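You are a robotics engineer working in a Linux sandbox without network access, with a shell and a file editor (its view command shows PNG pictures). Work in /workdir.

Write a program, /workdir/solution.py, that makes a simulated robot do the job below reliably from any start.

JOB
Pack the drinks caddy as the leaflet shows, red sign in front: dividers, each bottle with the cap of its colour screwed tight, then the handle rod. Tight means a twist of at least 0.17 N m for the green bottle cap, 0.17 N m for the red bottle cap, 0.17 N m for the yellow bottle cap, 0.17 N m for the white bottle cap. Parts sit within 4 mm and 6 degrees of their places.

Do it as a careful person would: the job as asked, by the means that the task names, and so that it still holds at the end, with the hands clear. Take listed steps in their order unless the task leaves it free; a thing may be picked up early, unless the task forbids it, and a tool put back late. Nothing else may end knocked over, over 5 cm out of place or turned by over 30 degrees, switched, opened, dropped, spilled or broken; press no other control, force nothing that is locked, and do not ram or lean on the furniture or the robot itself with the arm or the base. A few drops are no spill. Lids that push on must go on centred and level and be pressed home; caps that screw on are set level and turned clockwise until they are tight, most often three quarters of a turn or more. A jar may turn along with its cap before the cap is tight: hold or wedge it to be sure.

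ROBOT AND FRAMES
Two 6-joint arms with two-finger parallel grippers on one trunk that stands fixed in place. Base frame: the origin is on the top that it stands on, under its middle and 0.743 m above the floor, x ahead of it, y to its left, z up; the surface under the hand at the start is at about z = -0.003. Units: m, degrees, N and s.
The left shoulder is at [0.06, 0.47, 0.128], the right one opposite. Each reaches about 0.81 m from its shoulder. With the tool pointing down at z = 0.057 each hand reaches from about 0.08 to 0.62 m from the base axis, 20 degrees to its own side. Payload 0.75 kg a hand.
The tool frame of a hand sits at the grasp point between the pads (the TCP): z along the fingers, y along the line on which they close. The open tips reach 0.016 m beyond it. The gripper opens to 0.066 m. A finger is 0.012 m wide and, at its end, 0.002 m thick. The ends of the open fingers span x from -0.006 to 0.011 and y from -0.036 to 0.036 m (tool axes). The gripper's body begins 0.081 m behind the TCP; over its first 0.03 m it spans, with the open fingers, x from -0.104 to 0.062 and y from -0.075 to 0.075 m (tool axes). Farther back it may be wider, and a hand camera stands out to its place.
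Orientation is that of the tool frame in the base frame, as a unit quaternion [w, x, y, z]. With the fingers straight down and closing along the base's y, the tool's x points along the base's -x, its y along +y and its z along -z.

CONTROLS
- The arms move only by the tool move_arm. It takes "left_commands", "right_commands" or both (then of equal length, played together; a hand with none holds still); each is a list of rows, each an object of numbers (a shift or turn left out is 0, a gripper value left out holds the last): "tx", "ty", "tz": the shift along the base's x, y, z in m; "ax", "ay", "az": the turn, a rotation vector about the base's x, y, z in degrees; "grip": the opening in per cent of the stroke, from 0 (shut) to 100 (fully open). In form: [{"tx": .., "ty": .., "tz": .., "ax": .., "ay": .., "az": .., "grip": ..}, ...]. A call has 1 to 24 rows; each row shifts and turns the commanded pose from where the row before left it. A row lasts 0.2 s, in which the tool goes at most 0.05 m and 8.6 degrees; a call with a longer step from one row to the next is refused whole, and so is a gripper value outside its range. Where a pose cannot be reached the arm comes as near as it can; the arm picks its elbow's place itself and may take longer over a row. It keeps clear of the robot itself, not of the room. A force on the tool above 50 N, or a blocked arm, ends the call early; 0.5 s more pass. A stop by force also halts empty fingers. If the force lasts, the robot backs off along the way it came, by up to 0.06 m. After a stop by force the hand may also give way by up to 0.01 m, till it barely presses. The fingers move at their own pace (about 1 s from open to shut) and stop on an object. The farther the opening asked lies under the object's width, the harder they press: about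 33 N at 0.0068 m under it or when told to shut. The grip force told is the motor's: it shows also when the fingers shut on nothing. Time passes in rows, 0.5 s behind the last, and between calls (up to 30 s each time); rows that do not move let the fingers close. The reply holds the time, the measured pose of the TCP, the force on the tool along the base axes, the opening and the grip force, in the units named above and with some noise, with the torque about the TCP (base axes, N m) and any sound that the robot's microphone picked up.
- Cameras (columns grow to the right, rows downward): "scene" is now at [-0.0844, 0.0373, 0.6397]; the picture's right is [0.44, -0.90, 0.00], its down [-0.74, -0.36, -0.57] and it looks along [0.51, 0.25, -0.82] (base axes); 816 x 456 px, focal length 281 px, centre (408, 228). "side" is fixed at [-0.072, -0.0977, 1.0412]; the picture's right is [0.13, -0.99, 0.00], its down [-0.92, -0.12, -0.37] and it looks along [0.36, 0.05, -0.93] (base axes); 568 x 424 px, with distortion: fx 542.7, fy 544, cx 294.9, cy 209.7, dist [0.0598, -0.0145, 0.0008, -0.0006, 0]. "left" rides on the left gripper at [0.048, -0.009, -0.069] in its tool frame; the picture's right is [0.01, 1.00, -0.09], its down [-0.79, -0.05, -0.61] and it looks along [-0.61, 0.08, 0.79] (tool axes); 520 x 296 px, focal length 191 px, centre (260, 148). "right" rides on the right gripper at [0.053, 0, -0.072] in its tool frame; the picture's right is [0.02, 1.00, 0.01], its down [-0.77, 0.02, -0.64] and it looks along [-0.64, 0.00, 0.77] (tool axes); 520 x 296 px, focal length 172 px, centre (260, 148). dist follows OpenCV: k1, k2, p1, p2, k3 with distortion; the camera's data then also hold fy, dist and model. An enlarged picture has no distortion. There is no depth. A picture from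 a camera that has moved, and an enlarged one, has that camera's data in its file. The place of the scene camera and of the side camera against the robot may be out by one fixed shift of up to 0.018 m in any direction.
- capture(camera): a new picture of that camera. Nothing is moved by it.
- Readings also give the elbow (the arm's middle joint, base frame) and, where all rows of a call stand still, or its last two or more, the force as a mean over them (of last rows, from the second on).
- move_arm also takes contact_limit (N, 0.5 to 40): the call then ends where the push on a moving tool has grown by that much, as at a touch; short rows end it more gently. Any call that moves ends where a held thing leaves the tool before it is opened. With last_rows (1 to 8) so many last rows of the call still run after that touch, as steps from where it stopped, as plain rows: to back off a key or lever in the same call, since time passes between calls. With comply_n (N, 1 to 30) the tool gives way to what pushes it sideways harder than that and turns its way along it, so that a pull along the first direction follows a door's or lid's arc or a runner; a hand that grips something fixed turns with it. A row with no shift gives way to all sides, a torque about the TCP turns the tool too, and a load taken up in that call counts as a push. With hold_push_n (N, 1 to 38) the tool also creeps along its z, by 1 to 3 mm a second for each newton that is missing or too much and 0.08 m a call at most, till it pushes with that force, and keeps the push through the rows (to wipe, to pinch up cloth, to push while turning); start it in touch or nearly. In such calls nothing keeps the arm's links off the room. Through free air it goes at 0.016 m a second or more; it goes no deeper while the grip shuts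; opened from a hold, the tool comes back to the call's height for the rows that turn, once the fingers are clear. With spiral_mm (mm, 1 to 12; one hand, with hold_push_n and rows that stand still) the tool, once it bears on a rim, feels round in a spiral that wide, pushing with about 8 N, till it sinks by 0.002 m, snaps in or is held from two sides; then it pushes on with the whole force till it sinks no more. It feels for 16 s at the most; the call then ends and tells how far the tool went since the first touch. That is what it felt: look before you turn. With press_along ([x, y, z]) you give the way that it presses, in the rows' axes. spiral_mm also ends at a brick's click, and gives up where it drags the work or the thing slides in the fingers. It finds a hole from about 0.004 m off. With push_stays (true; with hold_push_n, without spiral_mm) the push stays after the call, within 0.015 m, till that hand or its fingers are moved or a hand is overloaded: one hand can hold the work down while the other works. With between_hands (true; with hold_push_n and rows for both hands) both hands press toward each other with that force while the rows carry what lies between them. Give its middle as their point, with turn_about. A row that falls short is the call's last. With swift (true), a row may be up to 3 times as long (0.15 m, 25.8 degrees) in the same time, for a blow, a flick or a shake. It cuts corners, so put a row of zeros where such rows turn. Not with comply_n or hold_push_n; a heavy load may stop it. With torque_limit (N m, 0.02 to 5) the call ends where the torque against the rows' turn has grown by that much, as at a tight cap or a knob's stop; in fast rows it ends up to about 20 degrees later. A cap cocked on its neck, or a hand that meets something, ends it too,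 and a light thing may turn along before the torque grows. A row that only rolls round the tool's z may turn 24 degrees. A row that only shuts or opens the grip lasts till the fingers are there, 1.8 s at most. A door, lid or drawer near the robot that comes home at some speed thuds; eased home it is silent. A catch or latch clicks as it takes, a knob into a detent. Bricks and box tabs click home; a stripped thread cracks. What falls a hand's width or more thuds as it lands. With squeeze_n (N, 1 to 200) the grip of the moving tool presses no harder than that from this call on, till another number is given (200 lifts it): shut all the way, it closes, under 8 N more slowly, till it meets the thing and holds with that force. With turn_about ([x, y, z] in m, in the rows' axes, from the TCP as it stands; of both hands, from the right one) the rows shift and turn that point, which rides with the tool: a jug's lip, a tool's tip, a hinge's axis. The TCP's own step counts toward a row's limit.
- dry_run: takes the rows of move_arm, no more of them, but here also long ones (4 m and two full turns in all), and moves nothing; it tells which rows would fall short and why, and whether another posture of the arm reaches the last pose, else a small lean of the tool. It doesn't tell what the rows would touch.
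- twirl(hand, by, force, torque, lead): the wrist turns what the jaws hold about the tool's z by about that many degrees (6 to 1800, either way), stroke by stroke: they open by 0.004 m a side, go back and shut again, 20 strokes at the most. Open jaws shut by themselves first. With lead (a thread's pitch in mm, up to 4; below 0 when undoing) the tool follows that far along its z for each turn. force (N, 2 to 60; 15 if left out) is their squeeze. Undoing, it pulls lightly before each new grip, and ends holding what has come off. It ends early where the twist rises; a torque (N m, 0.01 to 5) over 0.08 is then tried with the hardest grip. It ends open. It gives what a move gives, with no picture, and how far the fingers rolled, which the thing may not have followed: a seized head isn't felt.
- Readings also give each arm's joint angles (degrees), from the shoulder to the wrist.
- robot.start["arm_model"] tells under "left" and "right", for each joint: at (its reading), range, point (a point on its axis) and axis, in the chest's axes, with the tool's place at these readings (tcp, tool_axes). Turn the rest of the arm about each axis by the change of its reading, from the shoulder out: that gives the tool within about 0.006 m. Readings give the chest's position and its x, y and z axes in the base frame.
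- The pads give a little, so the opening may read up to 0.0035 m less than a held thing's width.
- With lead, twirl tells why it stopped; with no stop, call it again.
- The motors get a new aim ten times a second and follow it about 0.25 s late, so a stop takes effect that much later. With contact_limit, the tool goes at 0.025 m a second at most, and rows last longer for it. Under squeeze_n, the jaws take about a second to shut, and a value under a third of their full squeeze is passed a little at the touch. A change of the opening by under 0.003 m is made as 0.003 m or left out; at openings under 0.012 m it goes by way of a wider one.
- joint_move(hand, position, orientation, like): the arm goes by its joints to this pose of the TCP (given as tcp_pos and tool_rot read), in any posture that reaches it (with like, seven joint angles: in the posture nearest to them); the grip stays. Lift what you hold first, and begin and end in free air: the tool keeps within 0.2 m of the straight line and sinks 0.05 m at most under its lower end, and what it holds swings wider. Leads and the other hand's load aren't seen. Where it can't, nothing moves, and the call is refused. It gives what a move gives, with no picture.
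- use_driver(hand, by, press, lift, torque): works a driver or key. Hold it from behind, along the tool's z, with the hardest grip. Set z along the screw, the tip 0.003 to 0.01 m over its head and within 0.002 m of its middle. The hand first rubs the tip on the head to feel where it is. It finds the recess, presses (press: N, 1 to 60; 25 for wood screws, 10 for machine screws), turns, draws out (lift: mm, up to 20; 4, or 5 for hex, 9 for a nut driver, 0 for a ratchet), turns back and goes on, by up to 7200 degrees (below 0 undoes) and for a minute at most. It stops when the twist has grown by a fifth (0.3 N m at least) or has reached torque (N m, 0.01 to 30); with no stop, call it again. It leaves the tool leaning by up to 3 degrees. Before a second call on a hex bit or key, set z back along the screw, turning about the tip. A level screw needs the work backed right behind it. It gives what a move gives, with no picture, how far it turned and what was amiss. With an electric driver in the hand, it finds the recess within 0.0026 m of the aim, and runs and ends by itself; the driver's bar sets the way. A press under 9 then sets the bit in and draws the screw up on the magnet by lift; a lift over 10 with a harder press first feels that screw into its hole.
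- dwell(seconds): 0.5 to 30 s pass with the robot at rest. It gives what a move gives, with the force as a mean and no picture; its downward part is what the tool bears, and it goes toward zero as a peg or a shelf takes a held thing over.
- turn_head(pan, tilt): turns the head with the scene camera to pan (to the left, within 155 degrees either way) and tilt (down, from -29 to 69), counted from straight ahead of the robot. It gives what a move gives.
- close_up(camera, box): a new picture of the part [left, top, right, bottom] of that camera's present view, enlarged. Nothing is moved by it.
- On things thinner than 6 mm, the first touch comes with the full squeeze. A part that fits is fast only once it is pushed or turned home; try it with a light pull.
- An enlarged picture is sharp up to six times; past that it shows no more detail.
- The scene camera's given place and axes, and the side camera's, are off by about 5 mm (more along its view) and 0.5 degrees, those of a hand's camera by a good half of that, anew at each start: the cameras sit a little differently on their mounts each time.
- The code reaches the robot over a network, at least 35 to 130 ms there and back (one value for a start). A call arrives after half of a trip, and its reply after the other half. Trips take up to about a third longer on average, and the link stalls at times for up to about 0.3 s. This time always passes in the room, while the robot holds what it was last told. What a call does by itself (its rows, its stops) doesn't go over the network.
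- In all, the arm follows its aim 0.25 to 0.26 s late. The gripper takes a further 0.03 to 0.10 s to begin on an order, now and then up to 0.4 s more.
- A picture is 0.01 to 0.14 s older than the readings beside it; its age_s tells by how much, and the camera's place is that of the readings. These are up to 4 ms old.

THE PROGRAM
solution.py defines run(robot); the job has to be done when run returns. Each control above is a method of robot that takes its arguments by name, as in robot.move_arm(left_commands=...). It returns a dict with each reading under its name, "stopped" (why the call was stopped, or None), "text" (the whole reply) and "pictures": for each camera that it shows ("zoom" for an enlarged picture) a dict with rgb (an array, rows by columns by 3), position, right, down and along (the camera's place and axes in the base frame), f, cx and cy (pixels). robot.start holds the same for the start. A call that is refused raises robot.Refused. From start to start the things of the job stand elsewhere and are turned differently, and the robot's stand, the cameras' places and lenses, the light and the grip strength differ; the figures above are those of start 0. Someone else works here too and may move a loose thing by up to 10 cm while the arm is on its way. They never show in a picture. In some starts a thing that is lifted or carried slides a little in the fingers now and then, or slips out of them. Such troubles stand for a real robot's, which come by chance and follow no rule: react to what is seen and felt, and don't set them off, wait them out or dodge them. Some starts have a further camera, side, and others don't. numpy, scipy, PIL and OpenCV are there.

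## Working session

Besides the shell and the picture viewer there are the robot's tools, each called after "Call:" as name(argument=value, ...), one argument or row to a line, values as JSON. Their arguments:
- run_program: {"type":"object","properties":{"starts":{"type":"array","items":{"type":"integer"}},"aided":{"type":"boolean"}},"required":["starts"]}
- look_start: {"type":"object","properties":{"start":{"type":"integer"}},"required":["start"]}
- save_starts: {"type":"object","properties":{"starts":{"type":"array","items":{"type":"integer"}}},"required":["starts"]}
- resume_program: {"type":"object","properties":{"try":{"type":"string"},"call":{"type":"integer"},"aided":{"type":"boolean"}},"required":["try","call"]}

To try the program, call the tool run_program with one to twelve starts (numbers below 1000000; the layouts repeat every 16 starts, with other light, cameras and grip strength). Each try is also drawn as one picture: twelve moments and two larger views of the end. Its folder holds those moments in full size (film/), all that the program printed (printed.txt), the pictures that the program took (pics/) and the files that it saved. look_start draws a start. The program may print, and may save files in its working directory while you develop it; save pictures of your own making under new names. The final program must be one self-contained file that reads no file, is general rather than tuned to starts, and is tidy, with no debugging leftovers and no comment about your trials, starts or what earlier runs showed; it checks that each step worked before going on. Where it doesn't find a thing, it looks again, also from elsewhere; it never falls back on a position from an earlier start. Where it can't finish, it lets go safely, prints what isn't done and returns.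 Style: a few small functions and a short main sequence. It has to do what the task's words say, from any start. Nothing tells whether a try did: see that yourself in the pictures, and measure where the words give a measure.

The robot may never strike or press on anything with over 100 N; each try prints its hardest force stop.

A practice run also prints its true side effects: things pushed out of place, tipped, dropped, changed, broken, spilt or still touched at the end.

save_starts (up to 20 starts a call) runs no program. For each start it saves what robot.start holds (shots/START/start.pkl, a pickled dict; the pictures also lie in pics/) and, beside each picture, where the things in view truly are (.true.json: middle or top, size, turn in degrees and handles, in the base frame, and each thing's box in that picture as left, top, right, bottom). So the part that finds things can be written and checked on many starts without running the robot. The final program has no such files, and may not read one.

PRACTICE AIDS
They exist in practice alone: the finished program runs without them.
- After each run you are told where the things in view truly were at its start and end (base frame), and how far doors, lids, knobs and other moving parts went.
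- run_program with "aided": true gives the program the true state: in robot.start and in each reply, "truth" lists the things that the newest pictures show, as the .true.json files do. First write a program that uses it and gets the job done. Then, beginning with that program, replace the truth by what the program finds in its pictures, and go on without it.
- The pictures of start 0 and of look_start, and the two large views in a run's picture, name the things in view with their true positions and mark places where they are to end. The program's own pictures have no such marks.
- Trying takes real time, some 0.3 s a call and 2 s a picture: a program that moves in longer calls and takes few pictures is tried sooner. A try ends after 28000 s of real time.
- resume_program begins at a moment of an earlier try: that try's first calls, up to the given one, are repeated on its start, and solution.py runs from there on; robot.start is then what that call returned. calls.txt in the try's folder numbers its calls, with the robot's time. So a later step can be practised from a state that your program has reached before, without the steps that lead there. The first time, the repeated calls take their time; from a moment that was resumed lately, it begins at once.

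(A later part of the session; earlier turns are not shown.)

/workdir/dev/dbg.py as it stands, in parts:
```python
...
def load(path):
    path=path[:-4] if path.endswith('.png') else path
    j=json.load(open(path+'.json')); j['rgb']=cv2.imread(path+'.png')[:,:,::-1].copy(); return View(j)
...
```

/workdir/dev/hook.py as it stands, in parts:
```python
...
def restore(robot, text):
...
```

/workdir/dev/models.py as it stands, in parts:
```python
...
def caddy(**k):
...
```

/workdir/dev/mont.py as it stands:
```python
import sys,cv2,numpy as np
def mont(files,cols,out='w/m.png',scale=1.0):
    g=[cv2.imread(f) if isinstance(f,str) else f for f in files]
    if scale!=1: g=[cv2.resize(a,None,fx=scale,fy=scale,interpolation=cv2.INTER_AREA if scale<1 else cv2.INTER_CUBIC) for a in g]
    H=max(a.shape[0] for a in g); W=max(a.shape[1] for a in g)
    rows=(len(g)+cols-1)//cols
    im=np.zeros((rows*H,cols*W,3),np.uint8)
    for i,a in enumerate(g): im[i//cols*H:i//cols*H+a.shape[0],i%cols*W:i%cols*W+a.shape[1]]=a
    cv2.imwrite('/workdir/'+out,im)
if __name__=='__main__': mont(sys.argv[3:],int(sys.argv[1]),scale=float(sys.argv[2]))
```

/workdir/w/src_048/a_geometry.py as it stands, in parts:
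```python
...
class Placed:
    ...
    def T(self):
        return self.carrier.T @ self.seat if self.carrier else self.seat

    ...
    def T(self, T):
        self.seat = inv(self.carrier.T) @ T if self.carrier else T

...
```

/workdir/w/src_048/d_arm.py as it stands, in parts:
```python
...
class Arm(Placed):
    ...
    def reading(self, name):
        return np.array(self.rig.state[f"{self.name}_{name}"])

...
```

```bash
cd /workdir; dev/s.sh 048; dev/s.sh 046; cat src/b_shapes.py | sed -n 95,194p
```

```text
== start60: 23:[1]57 53:[2]128 73:[3]186 95:[4]254 118:[5]321 122:yellow bottle is not as expected. 132:fingers do not get round the yellow bottle. 154:[6]418 177:[7]478 197:[8]535 217:[9]589 239:[10]650 260:[11]708 291:[12]904 322:[13]1103 354:[14]1309 383:[15]1504 395:[16]1528 407:[17]1560 419:[18]1595 422:[19]1597 474:rod is not centred. 488:[20]1802 
== start61: 23:[1]58 53:[2]126 71:[3]182 92:[4]250 115:[5]316 136:[6]385 159:[7]453 179:[8]507 199:[9]554 222:[10]613 242:[11]661 275:[12]859 314:[13]1064 350:[14]1273 385:[15]1468 388:[16]1470 404:[17]1520 407:[18]1522 420:[19]1556 471:[20]1699 
== start62: 24:[1]57 31:SLOW travel 8 55:[2]128 76:[3]196 97:[4]264 121:[5]341 142:[6]400 165:[7]467 185:[8]522 205:[9]575 227:[10]639 247:[11]691 286:[12]934 326:[13]1165 359:[14]1381 393:[15]1605 405:[16]1640 419:[17]1689 432:[18]1725 446:[19]1767 494:[20]1903 
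== start63: 24:[1]61 31:SLOW travel 9 55:[2]137 75:[3]198 98:[4]272 121:[5]344 142:[6]406 165:[7]475 186:[8]535 206:[9]593 228:[10]653 248:[11]709 283:[12]919 309:[13]1105 337:[14]1294 366:[15]1493 378:[16]1521 401:[17]1597 413:[18]1627 416:[19]1629 465:[20]1771 
== start64: 22:[1]55 51:[2]124 71:[3]187 93:[4]260 123:[5]354 145:[6]419 168:[7]484 188:[8]542 208:[9]598 231:[10]663 251:[11]719 294:[12]964 326:[13]1184 367:[14]1403 408:[15]1618 421:[16]1651 424:[17]1653 427:[18]1655 430:[19]1657 450:rod sticks in its ring. 515:rod is not centred. 529:[20]1947 
== start65: 23:[1]55 51:[2]121 71:[3]182 92:[4]251 115:[5]328 136:[6]399 146:right arm does not reach that far. 163:[7]479 185:[8]542 205:[9]596 227:[10]661 248:[11]715 285:[12]946 323:[13]1174 360:[14]1420 390:[15]1647 402:[16]1676 428:[17]1752 431:[18]1754 443:[19]1787 490:[20]1929 
== start66: 23:[1]55 53:[2]129 73:[3]188 94:[4]257 118:[5]327 139:[6]396 162:[7]463 182:[8]521 203:[9]577 225:[10]635 245:[11]686 283:[12]940 311:[13]1158 348:[14]1388 376:[15]1608 397:[16]1662 410:[17]1694 422:[18]1727 434:[19]1755 483:[20]1891 
== start67: 23:[1]57 30:SLOW travel 8 54:[2]130 74:[3]196 100:[4]283 124:[5]356 148:[6]426 169:[7]487 191:[8]548 211:[9]606 233:[10]670 253:[11]725 284:[12]921 317:[13]1113 353:[14]1314 390:[15]1522 401:green bottle is not as expected. 408:green bottle is not as expected. 417:fingers missed the green bottle. 422:green bottle is not as expected. 427:green bottle is not as expected. 432:green bottle is not as expected. 437:green bottle is not as expected. 442:green bottle is not as expected. 443:Stopped: giving up on the green bottle. Not done: straighten (green bot 
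== start68: 23:[1]55 51:[2]121 69:[3]181 90:[4]248 100:fingers missed the red bottle. 125:[5]349 154:[6]448 185:[7]547 205:[8]605 225:[9]663 245:[10]721 248:white cap is not as expected. 270:[11]788 305:[12]1016 336:[13]1249 375:[14]1475 413:[15]1697 425:[16]1723 440:[17]1761 453:yellow bottle is not as expected. 466:[18]1834 478:[19]1865 538:rod does not go in. 559:[20]2114 
== start69: 22:caddy does not face the front. 38:[1]102 76:[2]191 108:[3]297 129:[4]364 152:[5]431 173:[6]493 196:[7]568 216:[8]624 236:[9]679 258:[10]740 278:[11]798 314:[12]1034 349:[13]1260 382:[14]1488 427:[15]1734 439:[16]1765 451:[17]1801 454:[18]1803 457:[19]1805 502:[20]1934 
== start70: 13:caddy is not as expected. 28:[1]67 58:[2]137 78:[3]200 102:[4]274 133:[5]376 154:[6]443 177:[7]514 205:[8]588 225:[9]639 247:[10]696 267:[11]745 304:[12]983 340:[13]1210 374:[14]1440 407:[15]1665 419:[16]1705 433:[17]1759 436:[18]1761 450:[19]1795 498:[20]1933 
== start71: 23:[1]56 55:[2]133 73:[3]191 95:[4]259 118:[5]325 139:[6]389 162:[7]460 190:[8]531 210:[9]585 232:[10]644 252:[11]695 286:[12]916 321:[13]1134 357:[14]1366 397:[15]1604 409:[16]1638 423:[17]1675 426:[18]1677 438:[19]1712 493:[20]1877 
== start48: 22:caddy does not face the front. 39:[1]100 69:[2]170 90:[3]234 112:[4]308 143:[5]404 164:[6]469 188:[7]543 208:[8]600 237:[9]671 261:[10]733 281:[11]786 312:[12]1001 344:[13]1210 375:[14]1422 412:[15]1646 425:[16]1674 437:[17]1709 440:[18]1711 452:[19]1743 500:[20]1877 
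== start49: 26:[1]60 56:[2]134 80:[3]197 103:[4]269 126:[5]340 149:[6]406 172:[7]475 192:[8]538 213:[9]588 235:[10]648 263:[11]728 296:[12]962 336:[13]1203 373:[14]1439 414:[15]1675 426:[16]1713 429:[17]1715 441:[18]1746 455:[19]1784 503:[20]1923 
== start50: 23:[1]58 61:[2]148 81:[3]210 103:[4]277 126:[5]343 148:[6]412 158:stopped in row 4 (right hand): the held thing left the tool; t 184:[7]514 205:[8]576 225:[9]632 247:[10]695 267:[11]748 300:[12]973 327:[13]1183 359:[14]1403 388:[15]1626 400:[16]1659 412:[17]1688 415:[18]1690 418:[19]1692 465:[20]1828 
== start51: 23:caddy does not face the front. 38:[1]102 66:[2]172 87:[3]239 110:[4]315 133:[5]385 157:[6]456 180:[7]521 202:[8]582 223:[9]637 246:[10]699 267:[11]750 296:[12]941 327:[13]1140 357:[14]1360 390:[15]1563 403:[16]1593 415:[17]1625 427:[18]1666 430:[19]1668 479:rod is not centred. 499:rod is not centred. 517:[20]1919 
== start52: 23:[1]57 53:[2]125 71:[3]183 92:[4]249 116:[5]318 144:[6]406 174:[7]493 202:[8]573 222:[9]627 242:[10]682 262:[11]737 306:[12]976 344:[13]1195 381:[14]1419 426:[15]1660 429:[16]1662 450:[17]1720 462:[18]1750 474:[19]1778 482:fingers missed the rod. 531:[20]1938 
== start53: 23:[1]63 53:[2]128 79:[3]210 101:[4]277 124:[5]344 146:[6]407 154:fingers missed the white bottle. 178:[7]499 198:[8]556 219:[9]614 241:[10]671 261:[11]730 299:[12]971 328:[13]1199 361:[14]1431 392:[15]1684 404:[16]1719 429:[17]1787 470:[18]1908 473:[19]1910 527:rod is not centred. 545:rod is not centred. 563:[20]2138 
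== start54: 24:[1]65 52:[2]134 73:[3]196 96:[4]267 112:fingers missed the red bottle. 122:fingers missed the red bottle. 131:fingers missed the red bottle. 140:fingers missed the red bottle. 150:fingers missed the red bottle. 174:[5]462 197:[6]531 221:[7]605 241:[8]661 264:[9]713 288:[10]778 308:[11]826 344:[12]1067 384:[13]1294 434:[14]1542 472:[15]1768 494:[16]1827 508:[17]1869 520:[18]1902 523:[19]1904 583:[20]2069 
== start55: 23:[1]57 53:[2]126 72:[3]187 93:[4]252 117:[5]321 138:[6]389 161:[7]459 181:[8]513 201:[9]566 223:[10]622 243:[11]678 280:[12]918 306:[13]1129 338:[14]1351 372:[15]1567 384:[16]1603 398:[17]1649 410:[18]1680 413:[19]1682 508:rod is not centred. 550:rod is not centred. 588:[20]2077 
== start56: 23:[1]57 53:[2]130 73:[3]189 94:[4]257 103:fingers missed the red bottle. 128:[5]363 158:[6]456 181:[7]518 202:[8]572 225:[9]627 255:[10]714 263:left arm does not reach that far. 266:left arm does not reach that far. 271:left arm does not reach that far. 311:[11]845 359:[12]1087 398:[13]1304 435:[14]1523 481:[15]1748 504:[16]1823 517:[17]1855 520:[18]1857 541:[19]1922 588:[20]2056 
== start57: 23:[1]59 53:[2]127 73:[3]192 94:[4]261 110:fingers missed the red bottle. 134:[5]377 144:stopped in row 1 (right hand): the held thing left the tool; t 168:[6]469 191:[7]535 213:[8]598 233:[9]654 255:[10]719 275:[11]767 313:[12]972 347:[13]1185 382:[14]1386 418:[15]1596 434:[16]1643 446:[17]1675 460:[18]1721 463:[19]1723 510:[20]1859 
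== start58: 23:[1]57 51:[2]125 69:[3]183 90:[4]251 113:[5]318 134:[6]387 158:[7]456 179:[8]516 199:[9]572 220:[10]639 247:[11]716 286:[12]966 326:[13]1210 363:[14]1452 404:[15]1702 416:[16]1732 428:[17]1762 431:[18]1764 434:[19]1766 491:[20]1919 
== start59: 23:[1]53 53:[2]126 74:[3]191 95:[4]261 119:[5]331 140:[6]397 170:[7]481 175:green cap is not as expected. 205:[8]569 225:[9]625 247:[10]687 268:[11]747 301:[12]976 337:[13]1230 377:[14]1492 411:[15]1727 423:[16]1752 435:[17]1782 438:[18]1784 450:[19]1820 498:[20]1954 
    solids, marks = [grid((-60.4, 60.4), (-50.7, 50.7), (0, FLOOR))], []
    for e in (-1, 1):
        end = (e * 60.4, e * 69.5)
        solids += [grid((-69.5, 69.5), (e * 50.7, e * 57), (0, WALL_TOP)),
                   grid(end, (-57, 57), (0, WALL_TOP)),
                   grid(end, (-15.5, 15.5), (WALL_TOP, 166.5)),
                   prism(circle(CADDY_TOP - HOLE_Z) + (0, HOLE_Z), 0, *end)]
        marks.append(prism(circle(7.6, 24) + (0, HOLE_Z), 0, *end))
        for rib in ((-5.2, -3.2), (3.2, 5.2)):
            solids += [grid((e * 57.7, e * 60.4), rib, (FLOOR, RIB_TOP)),
                       grid(rib, (e * 48, e * 50.7), (FLOOR, RIB_TOP))]
    return Shape(solids, marks)


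def divider_shape(half, slot_on_top):
    top = DIVIDER_TOP
    side = [(half - 2, 0), (half, 4), (half, top - 18), (half - 18, top)]
    side += [(5, top), (3, top - 4), (3, 0)] if slot_on_top else [(3, top), (3, 4), (5, 0)]
    bridge = grid((-3, 3), (-2.5, 2.5), (0, 30) if slot_on_top else (30, top))
    return Shape([prism(np.array(side) * (e, 1), 1, -2.5, 2.5) for e in (-1, 1)] + [bridge])


def bottle_shape():
    body = np.vstack([prism(rounded(21, 16, 6.5), 2, 0), prism(rounded(25, 20, 6.5), 2, 3, 91.5),
                      prism(circle(15, 16), 2, 107)])
    collar, neck = prism(circle(16.6), 2, 107, 108.7), prism(circle(13), 2, 108.7, NECK_TOP)
    label = grid((-18, 18), (-20.1, 20.1), (51, 79.3))
    return Shape([body, collar, neck], [label], crease=0.3, aliases=[pose(R=rot(0, 0, yaw)) for yaw in range(20, 180, 20)])


def fingertip_shape(opening):
    """The last 26 mm of both fingers, in the tool frame."""
    g = opening / 2
    tips = Shape([np.vstack([grid((-1.3, 8.3), (e * g, e * (g + 1.8)), (16,)),
                             grid((-9.3, 14.2), (e * (g + 1.9), e * (g + 11.5)), (-10,))])
                  for e in (-1, 1)], spacing=1, crease=-1)
    tips.n2[tips.points[:, 2] < -9] = tips.n1[tips.points[:, 2] < -9]
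    return tips


@lru_cache(None)
def hand_shape(opening):
    """Fingers, rail, wrist and camera bracket, in the tool frame."""
    g = opening / 2
    sections = ((16, -1.3, 8.3, 0, 2), (-38, -19, 25, 3.5, 24), (-60, -28, 34, 5, 26), (-81, -18, 24, 5, 26))
    fingers = [np.vstack([grid((x0, x1), (e * (g + y0), e * (g + y1)), (z,)) for z, x0, x1, y0, y1 in sections])
               for e in (-1, 1)]
    boxes = (((-33, 24), (-75, 75), (-110, -81)), ((-38, 24), (-30, 30), (-230, -110)),
             ((-108, -38), (-22, 22), (-158, -111)), ((24, 62), (-10, 10), (-110, -85)))
    return Shape(fingers + [grid(*b) for b in boxes], spacing=200)


CADDY, BOTTLE = caddy_shape(), bottle_shape()
LONG, SHORT = divider_shape(60, True), divider_shape(50, False)
CAP = Shape([prism(circle(17.4), 2, 0, 17.3)])
ROD = Shape([np.vstack([prism(circle(7, 24), 0, 4 - ROD_END, ROD_END - 4),
                        prism(circle(5.2, 24), 0, -ROD_END, ROD_END)])],
            way=(1, 0, 0), tip=(ROD_END, 0, 0), aliases=[pose((x * MM, 0, 0)) for x in range(-27, 28, 3) if x])


class Body(Placed):
    """A shape in the room."""

    def __init__(self, name, shape, seat=np.eye(4), scale=1.0, carrier=None):
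        super().__init__(seat, carrier)
        self.name, self.shape, self.scale, self.known = name, shape, scale, False
        self.aliases, self.height, self.disproved = shape.aliases, None, []

    def stand(self, height):
        """Take it to rest upright on its carrier, at that height."""
        self.height, self.seat = height, pose((*self.seat[:2, 3], height), rot(0, 0, heading(self.seat)))

    def fallen(self):
        return self.shape is not ROD and self.T[2, 2] < 0.9

    def frame(self):
        return pose(self.world(self.shape.middle)) if self.fallen() and not self.carrier else super().frame()

    def world(self, points):
        return apply(self.T, np.asarray(points) * self.scale * MM)

    def local(self, points):
        return apply(inv(self.T), points) / (self.scale * MM)

    def at(self, point, R=np.eye(3)):
        """The seat, on this body, of a frame at one of its points."""
        return pose(np.asarray(point) * self.scale * MM, R)

    def bounds(self, margin=0.0):
        corners = self.shape.corners
        return self.world(grid(*zip(corners.min(0) - margin, corners.max(0) + margin)))

    def distance(self, other):
        """How near another body comes, in mm, up to what counts as roomy."""
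        if norm(self.local(other.world(other.shape.middle)) - self.shape.middle) > 1.1 * (self.shape.radius + other.shape.radius) + ROOMY:
            return ROOMY
        return min(self.shape.distance(self.local(other.world(other.shape.points[::3]))),
                   other.shape.distance(other.local(self.world(self.shape.corners))))
```

```bash
cd /workdir; cat > dev/t56.py <<'E'
exec(open('/workdir/dev/lib.py').read())
import builtins; P=builtins.print
for dd in sorted(glob.glob('/workdir/runs/'+sys.argv[1]+'_start*')):
    out=[]
    fs=sorted(glob.glob(dd+'/k*.pkl'))[-90:]
    for f in fs:
        d=pickle.load(open(f,'rb'))
        s=pickle.loads(zlib.decompress(base64.b64decode(d['after'])))
        if s['arms'][0][3]!='rod': continue
        rig=restore(None,d['after']); a=rig.left; r=inv(rig.caddy.T)@rig.rod.T; p=r[:3,3]*1000/rig.rod.scale
        if p[0]<-58: continue
        F=a.reading('ft_force')
        out.append(f"{p[0]:.0f}:{p[2]-179:+.1f}/{np.degrees(r[2,0]):+.1f}/F{F[2]:+.0f}/c{rig.caddy.T[1,3]*1000:.0f}")
    P(dd[-2:],' '.join(out[:9]))
E
OMP_NUM_THREADS=1 python3 dev/t56.py 046 > w/a.txt & OMP_NUM_THREADS=1 python3 dev/t56.py 048 > w/b.txt; wait; cat w/a.txt w/b.txt
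```

```text
48 -49:-0.2/-1.8/F-3/c-38 -36:-0.7/+0.5/F-1/c-38 -27:+0.7/-0.6/F-3/c-38 -13:+0.3/-0.4/F-2/c-38 -0:+0.1/-0.5/F+0/c-38
49 -47:+0.1/-0.7/F-4/c-39 -36:+0.7/-0.4/F-3/c-39 -26:+0.2/-1.1/F-0/c-39 -12:+0.1/-0.5/F-2/c-39 -2:-0.0/-0.5/F-0/c-39 0:-0.1/-0.6/F+1/c-39
50 -50:-0.4/-0.4/F-2/c-39 -38:-0.5/-0.3/F-2/c-39 -25:+0.7/-0.8/F-3/c-39 -14:+0.8/-0.9/F-1/c-38 -1:-0.2/-0.5/F+1/c-39 -0:-0.2/-0.3/F+2/c-39
51 -48:-0.0/-0.2/F-1/c-40 -38:+0.1/-0.3/F+0/c-40 -26:+1.9/-1.5/F-0/c-40 -15:+1.1/-1.8/F+2/c-40 -0:+0.4/-0.9/F+10/c-40 -20:+0.9/-2.4/F+1/c-44 -19:+0.8/-2.6/F+1/c-44 -13:+1.1/-1.3/F+6/c-44 -0:+0.5/-0.9/F+10/c-44
52 -53:-0.1/+0.3/F-0/c-38 -36:-0.4/-0.4/F+1/c-38 -26:+0.7/-0.3/F+0/c-38 -14:+0.3/-1.1/F-1/c-38 -2:+0.1/-1.0/F+1/c-38 1:-0.0/-0.8/F+8/c-38
53 -52:+0.7/+0.6/F+0/c-40 -39:+1.0/-0.4/F-0/c-40 -26:+2.0/-2.0/F+0/c-40 -14:+1.4/-2.4/F+3/c-41 -2:+0.2/-0.7/F+6/c-41 -1:+0.1/-0.9/F+12/c-41 -20:+0.3/-1.3/F+4/c-45 -19:+0.6/-1.7/F+4/c-45 -14:+1.1/-0.8/F+3/c-46
54 -47:+0.9/-1.9/F-3/c-33 -37:+2.8/+1.1/F+2/c-34 -26:+2.1/-3.8/F-4/c-34 -19:+2.2/-1.5/F-1/c-38 -45:+0.9/-0.8/F+1/c-38 -34:+2.5/+2.1/F-2/c-38 -26:+1.1/-1.4/F-2/c-38 -17:+0.8/-1.6/F-1/c-42 -2:+0.6/-1.6/F+2/c-42
55 -51:-0.6/+0.4/F+1/c-39 -38:+0.9/-0.1/F+0/c-39 -26:+1.3/-1.4/F+0/c-39 -19:+1.3/-1.5/F+3/c-44 -25:-1.1/-5.2/F+2/c-26 -26:+1.4/-0.9/F+6/c-25 -22:+1.1/-1.3/F+3/c-35 -22:-0.0/-3.0/F+5/c-13 -22:+1.3/-0.7/F+7/c-13
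56 -52:-1.3/-2.5/F-2/c-41 -37:+0.9/-0.4/F-4/c-41 -28:+1.6/-0.8/F-2/c-41 -13:+0.2/-0.3/F-2/c-41 0:-0.2/-0.7/F-1/c-41
57 -51:-0.6/+1.6/F-2/c-40 -39:-0.4/-0.5/F-4/c-40 -25:+1.4/-2.0/F-4/c-40 -14:+1.0/-2.2/F-1/c-40 -1:+0.4/-1.3/F+3/c-40
58 -52:-0.4/-4.9/F-1/c-37 -40:-1.3/-4.0/F-2/c-38 -28:+2.3/+1.9/F-3/c-38 -22:+1.3/+0.8/F+2/c-46 -36:-1.7/-4.7/F-0/c-38 -38:+0.5/-0.6/F+1/c-38 -26:+2.5/+3.3/F-2/c-38 -14:+0.9/-1.1/F-1/c-38 -1:+0.5/-1.1/F+0/c-38
59 -49:+0.3/-1.5/F-3/c-41 -38:-0.0/-0.4/F-1/c-41 -28:+0.9/-1.4/F-3/c-41 -12:+0.7/-0.8/F-3/c-41 -0:+0.8/-0.5/F-1/c-41
60 -54:-1.0/-0.4/F+2/c-41 -39:-0.7/-0.8/F+0/c-41 -28:-0.2/-2.1/F+1/c-42 -16:+0.4/-1.1/F+3/c-49 -20:+1.5/-0.5/F+8/c-54 -18:+1.2/-1.3/F+9/c-72 -17:+1.3/-1.5/F+12/c-87 -4:+0.7/-1.5/F+13/c-104
61 -49:-0.1/+0.5/F+0/c-38 -37:-1.0/+0.4/F-1/c-38 -29:-0.6/+0.1/F-0/c-38 -17:+0.1/-1.0/F-0/c-43 -4:+0.1/-1.1/F+5/c-45 -0:+0.0/-1.4/F+3/c-46
62 -48:+0.4/-4.0/F-2/c-37 -37:-0.2/-5.1/F-5/c-37 -27:+0.1/-1.9/F+4/c-37 -14:+1.2/-0.2/F-2/c-39 -0:-0.2/-0.3/F-0/c-39
63 -48:-0.8/-1.1/F-1/c-40 -38:-1.0/-0.4/F-0/c-40 -26:+0.6/-1.1/F-1/c-40 -14:+0.1/-0.6/F-0/c-40 -2:+0.4/-1.0/F+0/c-42 1:-0.3/-0.1/F+9/c-41
64 -52:-0.5/-0.0/F+0/c-43 -36:-0.2/-0.5/F+0/c-43 -28:-0.1/-1.1/F+0/c-43 -21:-0.2/-1.5/F+0/c-52 -44:-3.2/-3.7/F+0/c-46 -20:+0.4/+0.6/F-7/c-47 -20:+0.4/+0.6/F-7/c-47 -20:+0.3/+0.6/F-6/c-52 -44:+0.1/-1.8/F-1/c-52
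65 -50:-0.2/+0.1/F-1/c-46 -35:+0.5/-1.0/F-3/c-46 -28:+0.1/-1.5/F-2/c-46 -13:+0.4/-0.9/F+1/c-46 0:-0.1/-1.0/F+6/c-47
66 -50:-0.0/-3.4/F+3/c-38 -37:+0.2/-3.9/F-1/c-38 -28:-0.7/-2.3/F+2/c-39 -16:-0.0/-0.2/F+3/c-40 -1:-0.9/+0.1/F+4/c-41
67 
68 -56:+0.2/-0.4/F+5/c-53 -54:+0.2/-1.3/F+7/c-68 -51:-0.1/-2.7/F+5/c-90 -25:-0.8/-3.9/F-1/c-103 -25:+1.5/-1.7/F+9/c-85 -26:+1.3/-2.0/F+9/c-84 -21:+0.8/-2.6/F-3/c-93 -22:+1.6/-1.4/F+10/c-74 -23:+1.3/-2.2/F+10/c-74
69 -51:-1.3/-3.3/F+0/c-38 -40:-0.9/-2.9/F-5/c-38 -28:+2.2/-0.3/F-3/c-39 -11:+0.7/-1.2/F+3/c-41 -1:+0.2/-1.0/F+6/c-41
70 -50:-0.1/-2.3/F-3/c-37 -37:-1.5/-2.1/F-2/c-37 -25:-0.4/-2.3/F+0/c-37 -15:-0.2/-1.0/F+0/c-37 -2:-0.1/+0.3/F-1/c-37 -1:-0.7/+0.5/F+1/c-37
71 -50:-0.2/-1.3/F-0/c-39 -38:-1.2/-2.9/F+0/c-39 -27:+0.6/-2.3/F+1/c-39 -22:+0.5/-3.5/F-5/c-47 -44:-1.4/-2.4/F+2/c-49 -37:-0.3/-0.9/F+1/c-48 -28:+0.7/+0.5/F-1/c-48 -13:+1.1/-1.3/F-2/c-49 2:+1.0/-1.6/F+8/c-49
```

```bash
cd /workdir; sed -n 388,420p runs/048_start67/log.txt | cut -c1-260; sed -n 1545,1566p runs/048_start67/calls.txt | cut -c1-250; ls runs/048_start67 | grep -E "^v2(1[7-9]|2[0-4])"; cat dev/e10.py
```

```text
#1517 v211 look right white bottle 0.75  corr [ 0.07  0.02 -0.15] [-0.18 -0.11  0.07] 2s
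DONE est [ 35.4   29.34 136.23  56.48] 343s
CHECKPOINT 15 1522 time 1588.2
#1524 v213 look right green bottle 0.66  corr [-0.11  0.05  0.07] [ 0.01  0.   -0.01] 4s
choose green bottle 0.85 right at [ -1.34   0.67 133.81] z [ 0.  0. -1.] x [-0.5  -0.87  0.  ] 0.0s
#1531 v215 look right green bottle 0.75  corr [ 1.17 -1.75 -0.9 ] [-1.   -0.04  0.2 ] 2s
choose green bottle 0.91 right at [ -1.34   0.67 133.81] z [ 0.  0. -1.] x [-0.49 -0.87  0.  ] 0.0s
#1534 v217 look right green bottle 0.74  corr [-0.46 -0.75  0.38] [ 0.27 -0.09  0.08] 2s
   #1542 feed True 1.7,0.8,-24.1 F2.5 | 0.6,0.8,-22.9 F0.7 | 0.5,0.8,-20.3 F2.3 | -0.4,0.5,-18.1 F1.2 | -0.6,0.1,-12.2 F-0.5 | 0.5,0.3,-7.7 F3.5 | 0.3,-0.2,-2.5 F3.8 | 0.2,0.5,1.8 F2.7 turn [-0.    0.14  0.09]
grip 33.3
settle 7 [-0.1  0.1 -0.5]
#1552 v219 look right caddy 0.65 load 0.71 est [-32.8  -28.19  78.13  -0.3 ] corr [ 0.02 -0.23  0.34] [-0.13 -0.03 -0.21] 2s
#1556 v221 look right green bottle 0.31 ALL0.54  corr [-0.29  0.43 -0.41] [ 0.04 -0.07  0.44] 4s
Trouble: the green bottle is not as expected.
#1565 v222 caddy [186.16 -39.04  -3.43] -90.8 moved [ 1.09 -0.47 -0.01] [ 0.04 -0.17 -1.21] None
#1567 v224 look right green bottle 0.36  corr [ 2.16 -2.12 -3.76] [-0.18 -1.27 -1.15] 5s
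choose green bottle 1.18 right at [ -1.2    0.9  133.81] z [ 0.  0. -1.] x [-0.51 -0.86 -0.  ] 0.0s
#1572 v226 look right green bottle 0.38 ALL0.53  corr [-0.24  2.06  2.99] [0.19 1.31 0.39] 7s
choose green bottle 1.21 right at [ -1.2    0.9  133.81] z [ 0.  0. -1.] x [-0.43 -0.9  -0.01] 0.0s
#1576 v228 look right green bottle 0.34 ALL0.55  corr [ 0.24 -0.64  0.11] [-0.08 -0.12 -0.27] 5s
Trouble: the green bottle is not as expected.
#1585 v229 caddy [186.39 -39.16  -3.44] -90.8 moved [-0.22  1.07 -0.01] [-0.02 -0.11  0.12] None
#1587 v231 look right green bottle 0.36  corr [ 0.03 -2.04 -2.99] [-0.29 -1.52 -0.42] 4s
choose green bottle 1.18 right at [ -1.16   0.95 133.81] z [ 0.  0. -1.] x [-0.51 -0.86 -0.  ] 0.0s
#1592 v233 look right green bottle 0.37 ALL0.53  corr [-0.54  2.87  2.87] [0.2  1.38 0.52] 5s
choose green bottle 1.21 right at [ -1.16   0.95 133.81] z [ 0.  0. -1.] x [-0.47 -0.88 -0.01] 0.0s
#1596 v235 look right green bottle 0.36 ALL0.53  corr [-0.17 -0.48  0.55] [-0.02 -0.02 -0.32] 4s
   #1604 feed True -1.4,-2.0,-25.6 F1.6 | 0.2,-0.2,-20.0 F-0.6 | 0.4,0.9,-15.6 F1.1 | 0.5,0.2,-12.3 F2.5 | 0.6,-0.0,-8.0 F3.0 | 0.1,-0.5,-4.9 F2.4 | -0.1,0.4,-1.5 F0.7 | 0.1,0.2,0.7 F3.4 turn [-0.1   0.11 -0.14]
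grip 0.0
Trouble: the fingers missed the green bottle.
#1615 v236 caddy [186.44 -39.19  -3.42] -90.8 moved [0.01 0.04 0.02] [-0.02 -0.06  0.08] None
#1617 v238 look right green bottle 0.34  corr [ 0.68 -2.53 -3.25] [-0.21 -1.3  -0.09] 4s
choose green bottle 0.82 right at [  1.    -1.12 133.81] z [ 0.  0. -1.] x [0.51 0.86 0.  ] 0.0s
1545 1613.2 s move_arm
1546 1614.0 s move_arm
1547 1614.7 s move_arm
1548 1615.5 s move_arm
1549 1616.2 s move_arm
1550 1617.0 s move_arm
1551 1617.0 s close_up
1552 1617.1 s close_up
1553 1618.9 s move_arm
1554 1620.2 s move_arm
1555 1620.3 s close_up
1556 1620.4 s close_up
1557 1624.3 s move_arm
1558 1625.7 s move_arm
1559 1627.9 s move_arm
1560 1630.2 s move_arm
1561 1631.0 s move_arm
1562 1631.7 s move_arm
1563 1632.7 s move_arm
1564 1632.7 s close_up
1565 1633.6 s close_up
1566 1634.6 s close_up
v217_green_bottle.jpg
v218_caddy.jpg
v219_caddy.jpg
v220_green_bottle.jpg
v221_green_bottle.jpg
v222_head.jpg
v223_green_bottle.jpg
v224_green_bottle.jpg
trace_calls()
_attempt = attempt
def attempt(rig, step, part, *a):
    t0 = time.time(); _attempt(rig, step, part, *a)
    print('DONE', rel(rig, part), f'{time.time() - t0:.0f}s'); checkpoint(rig, f'{STEPS.index((step, part.name)) + 1}')
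_clear = clear_hands
def clear_hands(rig):
    _clear(rig); show('end', rig.view(rig.caddy.bounds(40)), [])
_run = run
@guarded
def run(robot):
    if 'CP' not in globals(): return _run(robot)
    rig = restore(robot, CP)
    rig.state.update({k: v for k, v in robot.start.items() if k != 'pictures'})
    for a in rig.arms: a.update()
    try:
        for step, name in STEPS[FROM:globals().get('TO')]: attempt(rig, step, rig.parts[name])
    except Trouble as t: print('Stopped', t)
    clear_hands(rig)
```

```bash
cd /workdir; cat dev/hook.py; ls runs/048_start67/pics | tail -60 | tr '\n' ' '
```

```text
# ---- development only
import pickle, time, os
np.set_printoptions(precision=2, suppress=True, linewidth=170)
_n = [0]
def show(tag, view, bodies, others=()):
    k = 1.5 if view.size[0] < 600 else 1.0
    im = cv2.resize(view.rgb[:, :, ::-1].copy(), None, fx=k, fy=k, interpolation=cv2.INTER_CUBIC)
    for n, b in enumerate(bodies):
        for p in view.project(b.world(b.shape.points[view.edges(b, [*bodies, *others])])):
            cv2.circle(im, tuple(np.int32(((p + 0.5) * k - 0.5) * 16)), 11, [(255, 0, 0), (0, 255, 0), (255, 0, 255), (255, 255, 0)][n % 4], -1, cv2.LINE_AA, 4)
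    _n[0] += 1
    cv2.putText(im, f'{_n[0]} {tag}', (5, 18), 0, 0.6, (0, 255, 255), 2)
    cv2.imwrite(f'v{_n[0]:03d}_{tag}.jpg', im, [cv2.IMWRITE_JPEG_QUALITY, 88])
def G(A, B):
    s, t = gap(A, B); return f'{s*1000} {t}'
def TR(rig): return {t['name']: t for t in rig.state.get('truth', [])}
NAMES = {'caddy': ('drinks caddy', CADDY), 'long divider': ('long pale divider', LONG), 'short divider': ('short dark divider', SHORT), 'rod': ('handle rod', ROD),
         **{f'{c} cap': (f'{c} bottle cap', CAP) for c in ('green', 'red', 'yellow', 'white')},
         **{f'{c} bottle': (f'{n} bottle', BOTTLE) for c, n in (('green', 'cane juice'), ('red', 'rose drink'), ('yellow', 'turmeric drink'), ('white', 'coconut milk'))}}
def true_bodies(truth, s=None):
    T = {t['name']: t for t in truth}; out = {}
    s = s or T['drinks caddy']['size'][2] / 0.1953
    for n, (tn, sh) in NAMES.items():
        if tn in T:
            t = T[tn]; z = t['centre'][2] if n == 'rod' else t['foot_top_z'][0]
            out[n] = Body(n, sh, pose((*t['centre'][:2], z), rot(0, 0, t['yaw'])), s)
    return out
def rel(rig, b):
    """estimated and true pose of b in the caddy frame (mm, yaw)"""
    T = TR(rig); c = rig.caddy
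    e = np.r_[apply(inv(c.T), b.world(b.shape.middle)) * 1000, wrap(heading(b.T) - heading(c.T), 180)]
    t, tc = T.get(NAMES[b.name][0]), T.get('drinks caddy')
    if not t or not tc: return f'est {e}'
    C = pose((*tc['centre'][:2], tc['foot_top_z'][0]), rot(0, 0, tc['yaw']))
    return f"est {e} true {np.r_[apply(inv(C), t['centre']) * 1000, wrap(t['yaw'] - tc['yaw'], 180)]} tilt {t['tilt']}"
def trace_calls():
    g = globals()
    logf = open('log.txt', 'w'); import builtins
    g['say'] = builtins.print
    g['print'] = lambda *a, **k: builtins.print(*a, file=logf, flush=True)
    _locate = g['locate']
    def locate(rig, view, wanted, least):
        t0 = time.time(); T0 = wanted[0].T; was = wanted[0].known; r = _locate(rig, view, wanted, least)
        print('RELOCATE' if was else 'locate', [(p.name, p.known) for p in wanted], r, G(T0, wanted[0].T) if was else '', f'{time.time() - t0:.0f}s'); return r
    _resolve = g['resolve']
    def resolve(views, body, others):
        T0 = body.T; _resolve(views, body, others)
        if norm(gap(T0, body.T)[0]) > 0.003 or norm(gap(T0, body.T)[1]) > 5: print('ALIAS', body.name, G(T0, body.T))
    g['resolve'] = resolve
    _travel = g['travel']
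    def travel(*a):
        t0 = time.process_time(); _travel(*a)
        if time.process_time() - t0 > 8: print(f'SLOW travel {time.process_time() - t0:.0f}')
    g['travel'] = travel
    _settle = Arm.settle
    def settle(self, goal, within):
        n = self.rig.n; m = np.round(np.r_[self.miss(goal)], 1); _settle(self, goal, within)
        if self.rig.n > n: print(f'settle {self.rig.n - n}', np.round(self.miss(goal)[0], 1), *(['from', m] if within > 1 else []))
    Arm.settle = settle
    g['locate'] = locate
    _find = g['find_missing']
    def find_missing(rig, view, least):
        _find(rig, view, least); show('find', view, rig.known())
    g['find_missing'] = find_missing
    _view = Rig.view
    def view(self, points, arm=None):
        v = _view(self, points, arm); self.recent = (getattr(self, 'recent', []) + [v])[-2:]; return v
    Rig.view = view
    _call = Rig.call
    def call(self, control, **k):
        self.n = getattr(self, 'n', 0) + 1
        try: r = _call(self, control, **k)
        except Trouble as t: print(f'   #{self.n} STOP'); raise
        if control == 'close_up': self.shots = getattr(self, 'shots', [])[-3:] + [{**r['pictures']['zoom'], 'rgb': cv2.imencode('.png', np.asarray(r['pictures']['zoom']['rgb'], np.uint8))[1]}]
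        if r.get('stopped'): print(f'   #{self.n} STOP', r['stopped'])
        for l in r.get('text', '').splitlines():
            if 'sound' in l or 'heard' in l: print(f'   #{self.n} SOUND', l[:100])
        was = self.__dict__.setdefault('was', {}); now = {t['name']: t for t in r.get('truth') or []}
        for name, (tn, _) in NAMES.items():
            if tn in now:
                v = np.r_[np.array(now[tn]['centre']) * 1000, now[tn]['yaw'] * ('cap' not in name), now[tn]['tilt']]
                held = any(self.parts[name].rides(a) for a in self.arms); d = v - was.get(name, v); d[3] = wrap(d[3])
                moved = norm(d[:3]) > 3.5 or abs(d[3]) > (15 if 'bottle' in name else 2.5) or abs(d[4]) > 2.5
                if moved and not held and (not self.parts[name].carrier or abs(d[4]) > 5): print(f'   #{self.n} MOVED {name}', ' '.join(f'{x:.0f}' for x in d))
                if name == 'caddy': self.just = 'caddy' * bool(moved)
                if moved or held or name not in was or (self.parts[name].carrier and self.__dict__.get('just')): was[name] = v
        return r
    Rig.call = call
    _look = g['look']
    def look(rig, arm, target, *a, **k):
        T0 = arm.T; t0 = time.time(); rig.recent = []; rig.shots = []; before = snapshot(rig)
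        s = _look(rig, arm, target, *a, **k)
        if RECORD: pickle.dump(dict(before=before, after=snapshot(rig), shots=rig.shots, args=(arm.name, target.name, a, k), truth=rig.state.get('truth'), share=s['all']), open(f'k{_n[0] + len(rig.recent):03d}.pkl', 'wb'))
        for v in rig.recent: show(target.name.replace(' ', '_'), v, rig.known())
        print(f'#{rig.n} v{_n[0]} look {arm.name} {target.name} {s[target]:.2f}' + (f' ALL{s["all"]:.2f}' if s['all'] < 0.58 else ''), f'load {s[arm.load]:.2f} {rel(rig, arm.load)}' if arm.load else '', 'corr', G(T0, arm.T), f'{time.time() - t0:.0f}s')
        return s
    g['look'] = look
    _fc = g['find_caddy']
    def find_caddy(rig):
        T0 = rig.caddy.T
        try: _fc(rig)
        finally:
            show('head', rig.recent[-1], rig.known()); t = TR(rig).get('drinks caddy')
            print(f'#{rig.n} v{_n[0]} caddy', rig.caddy.T[:3, 3] * 1000, f'{heading(rig.caddy.T):.1f}', 'moved', G(T0, rig.caddy.T), t and (t['centre'], t['yaw']))
    g['find_caddy'] = find_caddy
    _choose = g['choose']
    def choose(rig, arms, part, *a):
        t0 = time.time(); r = _choose(rig, arms, part, *a)
        if r[1]: print(f'choose {part.name} {r[0]:.2f} {r[1].name} at', apply(r[2], PINCH) * 1000, 'z', r[2][:3, 2], 'x', (r[3].T @ r[2])[:3, 0], f'{time.time() - t0:.1f}s')
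        return r
    g['choose'] = choose
    _move = Arm.move
    def move(self, goal, *a, **k):
        far = norm(gap(self.T, goal)[0]) > 0.008
        _move(self, goal, *a, **k)
        if far and VERBOSE: print(f'   #{self.rig.n} move {self.name}', goal[:3, 3] * 1000, 'left', G(self.T, goal), 'F', self.rig.state[self.name + '_ft_force'])
    Arm.move = move
    _roll = Arm.roll
    def roll(self, a):
        m = _roll(self, a)
        if m > 0.12 or m < -0.12: print(f'   roll {a} {m:.2f}')
        return m
    Arm.roll = roll
    _clasp = g['clasp']
    def clasp(arm, part, width):
        try: _clasp(arm, part, width)
        finally:
            if not part.carrier or part.shape is not CAP or abs(arm.opening / part.scale - 34) > 1.5: print(f'grip {arm.opening / part.scale:.1f}')
    g['clasp'] = clasp
    _feed = Arm.feed
    def feed(self, goal, *a, **k):
        self.steps = []
        r = _feed(self, goal, *a, **k)
        print(f'   #{self.rig.n} feed', r, ' | '.join(self.steps), 'turn', self.miss(goal)[1]); self.steps = None
        return r
    Arm.feed = feed
    _shift = Arm.shift
    def shift(self, *a, **k):
        _shift(self, *a, **k)
        if getattr(self, 'steps', None) is not None:
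            import inspect
            g = inspect.currentframe().f_back.f_locals['goal']; m = self.miss(g)[0]; w = inspect.currentframe().f_back.f_locals['way']
            self.steps.append(f'{m[0]:.1f},{m[1]:.1f},{m[2]:.1f} F{-self.reading("ft_force") @ w:.1f}')
    Arm.shift = shift
VERBOSE = False; RECORD = True

import zlib, base64, traceback
def snapshot(rig):
    st = {k: v for k, v in rig.state.items() if k not in ('pictures', 'truth', 'text')}
    st['pictures'] = {k: {**p, 'rgb': np.zeros_like(p['rgb'])} for k, p in rig.state['pictures'].items()}
    d = dict(state=st, back=rig.back, n=rig.n, more=(rig.table, rig.clarity, getattr(rig, 'behind', 0), {k: (p.height, p.aliases) for k, p in rig.parts.items()}), head=rig.head.T, arms=[(a.error, a.camera.seat, a.seen, a.load and a.load.name) for a in rig.arms],
             parts={k: (p.seat, p.scale, p.known, p.carrier and p.carrier.name) for k, p in rig.parts.items()})
    return base64.b64encode(zlib.compress(pickle.dumps(d))).decode()
def checkpoint(rig, tag):
    open(f'cp_{tag}.txt', 'w').write(snapshot(rig))
    print('CHECKPOINT', tag, rig.n, 'time', rig.state['time_s'])
def restore(robot, text):
    d = pickle.loads(zlib.decompress(base64.b64decode(text)))
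    class Rb: start = d['state']
    rig = Rig(Rb); rig.robot = robot; rig.head.T = d['head']; rig.n = d['n']; rig.back = d.get('back', 0.5)
    who = {**rig.parts, 'left': rig.left, 'right': rig.right, None: None}
    for a, (e, c, s, l) in zip(rig.arms, d['arms']):
        a.error, a.camera.seat, a.seen, a.load = e, c, s, who[l]; a.update()
    for k, (seat, scale, known, carrier) in d['parts'].items():
        p = rig.parts[k]; p.seat, p.scale, p.known, p.carrier = seat, scale, known, who[carrier]
    if 'more' in d:
        rig.table, rig.clarity, rig.behind, m = d['more']
        for k, p in rig.parts.items(): p.height, p.aliases = m[k]
    else:
        rig.table = rig.caddy.T[2, 3] * (not rig.caddy.carrier)
        for p in rig.parts.values():
            if p.carrier in rig.parts.values() and p.shape is not ROD: p.aliases, p.height = (), p.seat[2, 3] if p.shape is CAP else FLOOR * p.scale * MM
    return rig
def guarded(f):
    def run(robot):
        try: f(robot)
        except Exception:
            print(traceback.format_exc()); say(traceback.format_exc()[-300:])
    return run
711_zoom.json 711_zoom.png 713_zoom.json 713_zoom.png 714_zoom.json 714_zoom.png 718_zoom.json 718_zoom.png 719_zoom.json 719_zoom.png 724_zoom.json 724_zoom.png 726_zoom.json 726_zoom.png 741_zoom.json 741_zoom.png 742_zoom.json 742_zoom.png 749_zoom.json 749_zoom.png 750_zoom.json 750_zoom.png 753_zoom.json 753_zoom.png 754_zoom.json 754_zoom.png 758_zoom.json 758_zoom.png 759_zoom.json 759_zoom.png 766_zoom.json 766_zoom.png 767_zoom.json 767_zoom.png 769_zoom.json 769_zoom.png 770_zoom.json 770_zoom.png 774_zoom.json 774_zoom.png 775_zoom.json 775_zoom.png 786_zoom.json 786_zoom.png 788_zoom.json 788_zoom.png 798_zoom.json 798_zoom.png 800_zoom.json 800_zoom.png 970_zoom.json 970_zoom.png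 984_zoom.json 984_zoom.png 987_zoom.json 987_zoom.png 997_zoom.json 997_zoom.png 999_zoom.json 999_zoom.png 
```

```bash
cd /workdir; P=runs/048_start67/pics; python3 dev/mont.py 2 1.3 $P/1551_zoom.png $P/1552_zoom.png $P/1555_zoom.png $P/1556_zoom.png $P/1566_zoom.png $P/1567_zoom.png
```

```text
[ WARN:0@0.008] global loadsave.cpp:275 findDecoder imread_('runs/048_start67/pics/1551_zoom.png'): can't open/read file: check file path/integrity
[ WARN:0@0.008] global loadsave.cpp:275 findDecoder imread_('runs/048_start67/pics/1552_zoom.png'): can't open/read file: check file path/integrity
[ WARN:0@0.008] global loadsave.cpp:275 findDecoder imread_('runs/048_start67/pics/1555_zoom.png'): can't open/read file: check file path/integrity
[ WARN:0@0.008] global loadsave.cpp:275 findDecoder imread_('runs/048_start67/pics/1556_zoom.png'): can't open/read file: check file path/integrity
[ WARN:0@0.008] global loadsave.cpp:275 findDecoder imread_('runs/048_start67/pics/1566_zoom.png'): can't open/read file: check file path/integrity
[ WARN:0@0.008] global loadsave.cpp:275 findDecoder imread_('runs/048_start67/pics/1567_zoom.png'): can't open/read file: check file path/integrity
Traceback (most recent call last):
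  File "/workdir/dev/mont.py", line 10, in <module>
    if __name__=='__main__': mont(sys.argv[3:],int(sys.argv[1]),scale=float(sys.argv[2]))
                             ~~~~^^^^^^^^^^^^^^^^^^^^^^^^^^^^^^^^^^^^^^^^^^^^^^^^^^^^^^^^
  File "/workdir/dev/mont.py", line 4, in mont
    if scale!=1: g=[cv2.resize(a,None,fx=scale,fy=scale,interpolation=cv2.INTER_AREA if scale<1 else cv2.INTER_CUBIC) for a in g]
                    ~~~~~~~~~~^^^^^^^^^^^^^^^^^^^^^^^^^^^^^^^^^^^^^^^^^^^^^^^^^^^^^^^^^^^^^^^^^^^^^^^^^^^^^^^^^^^^^^^
cv2.error: OpenCV(4.12.0) /io/opencv/modules/imgproc/src/resize.cpp:4208: error: (-215:Assertion failed) !ssize.empty() in function 'resize'
```

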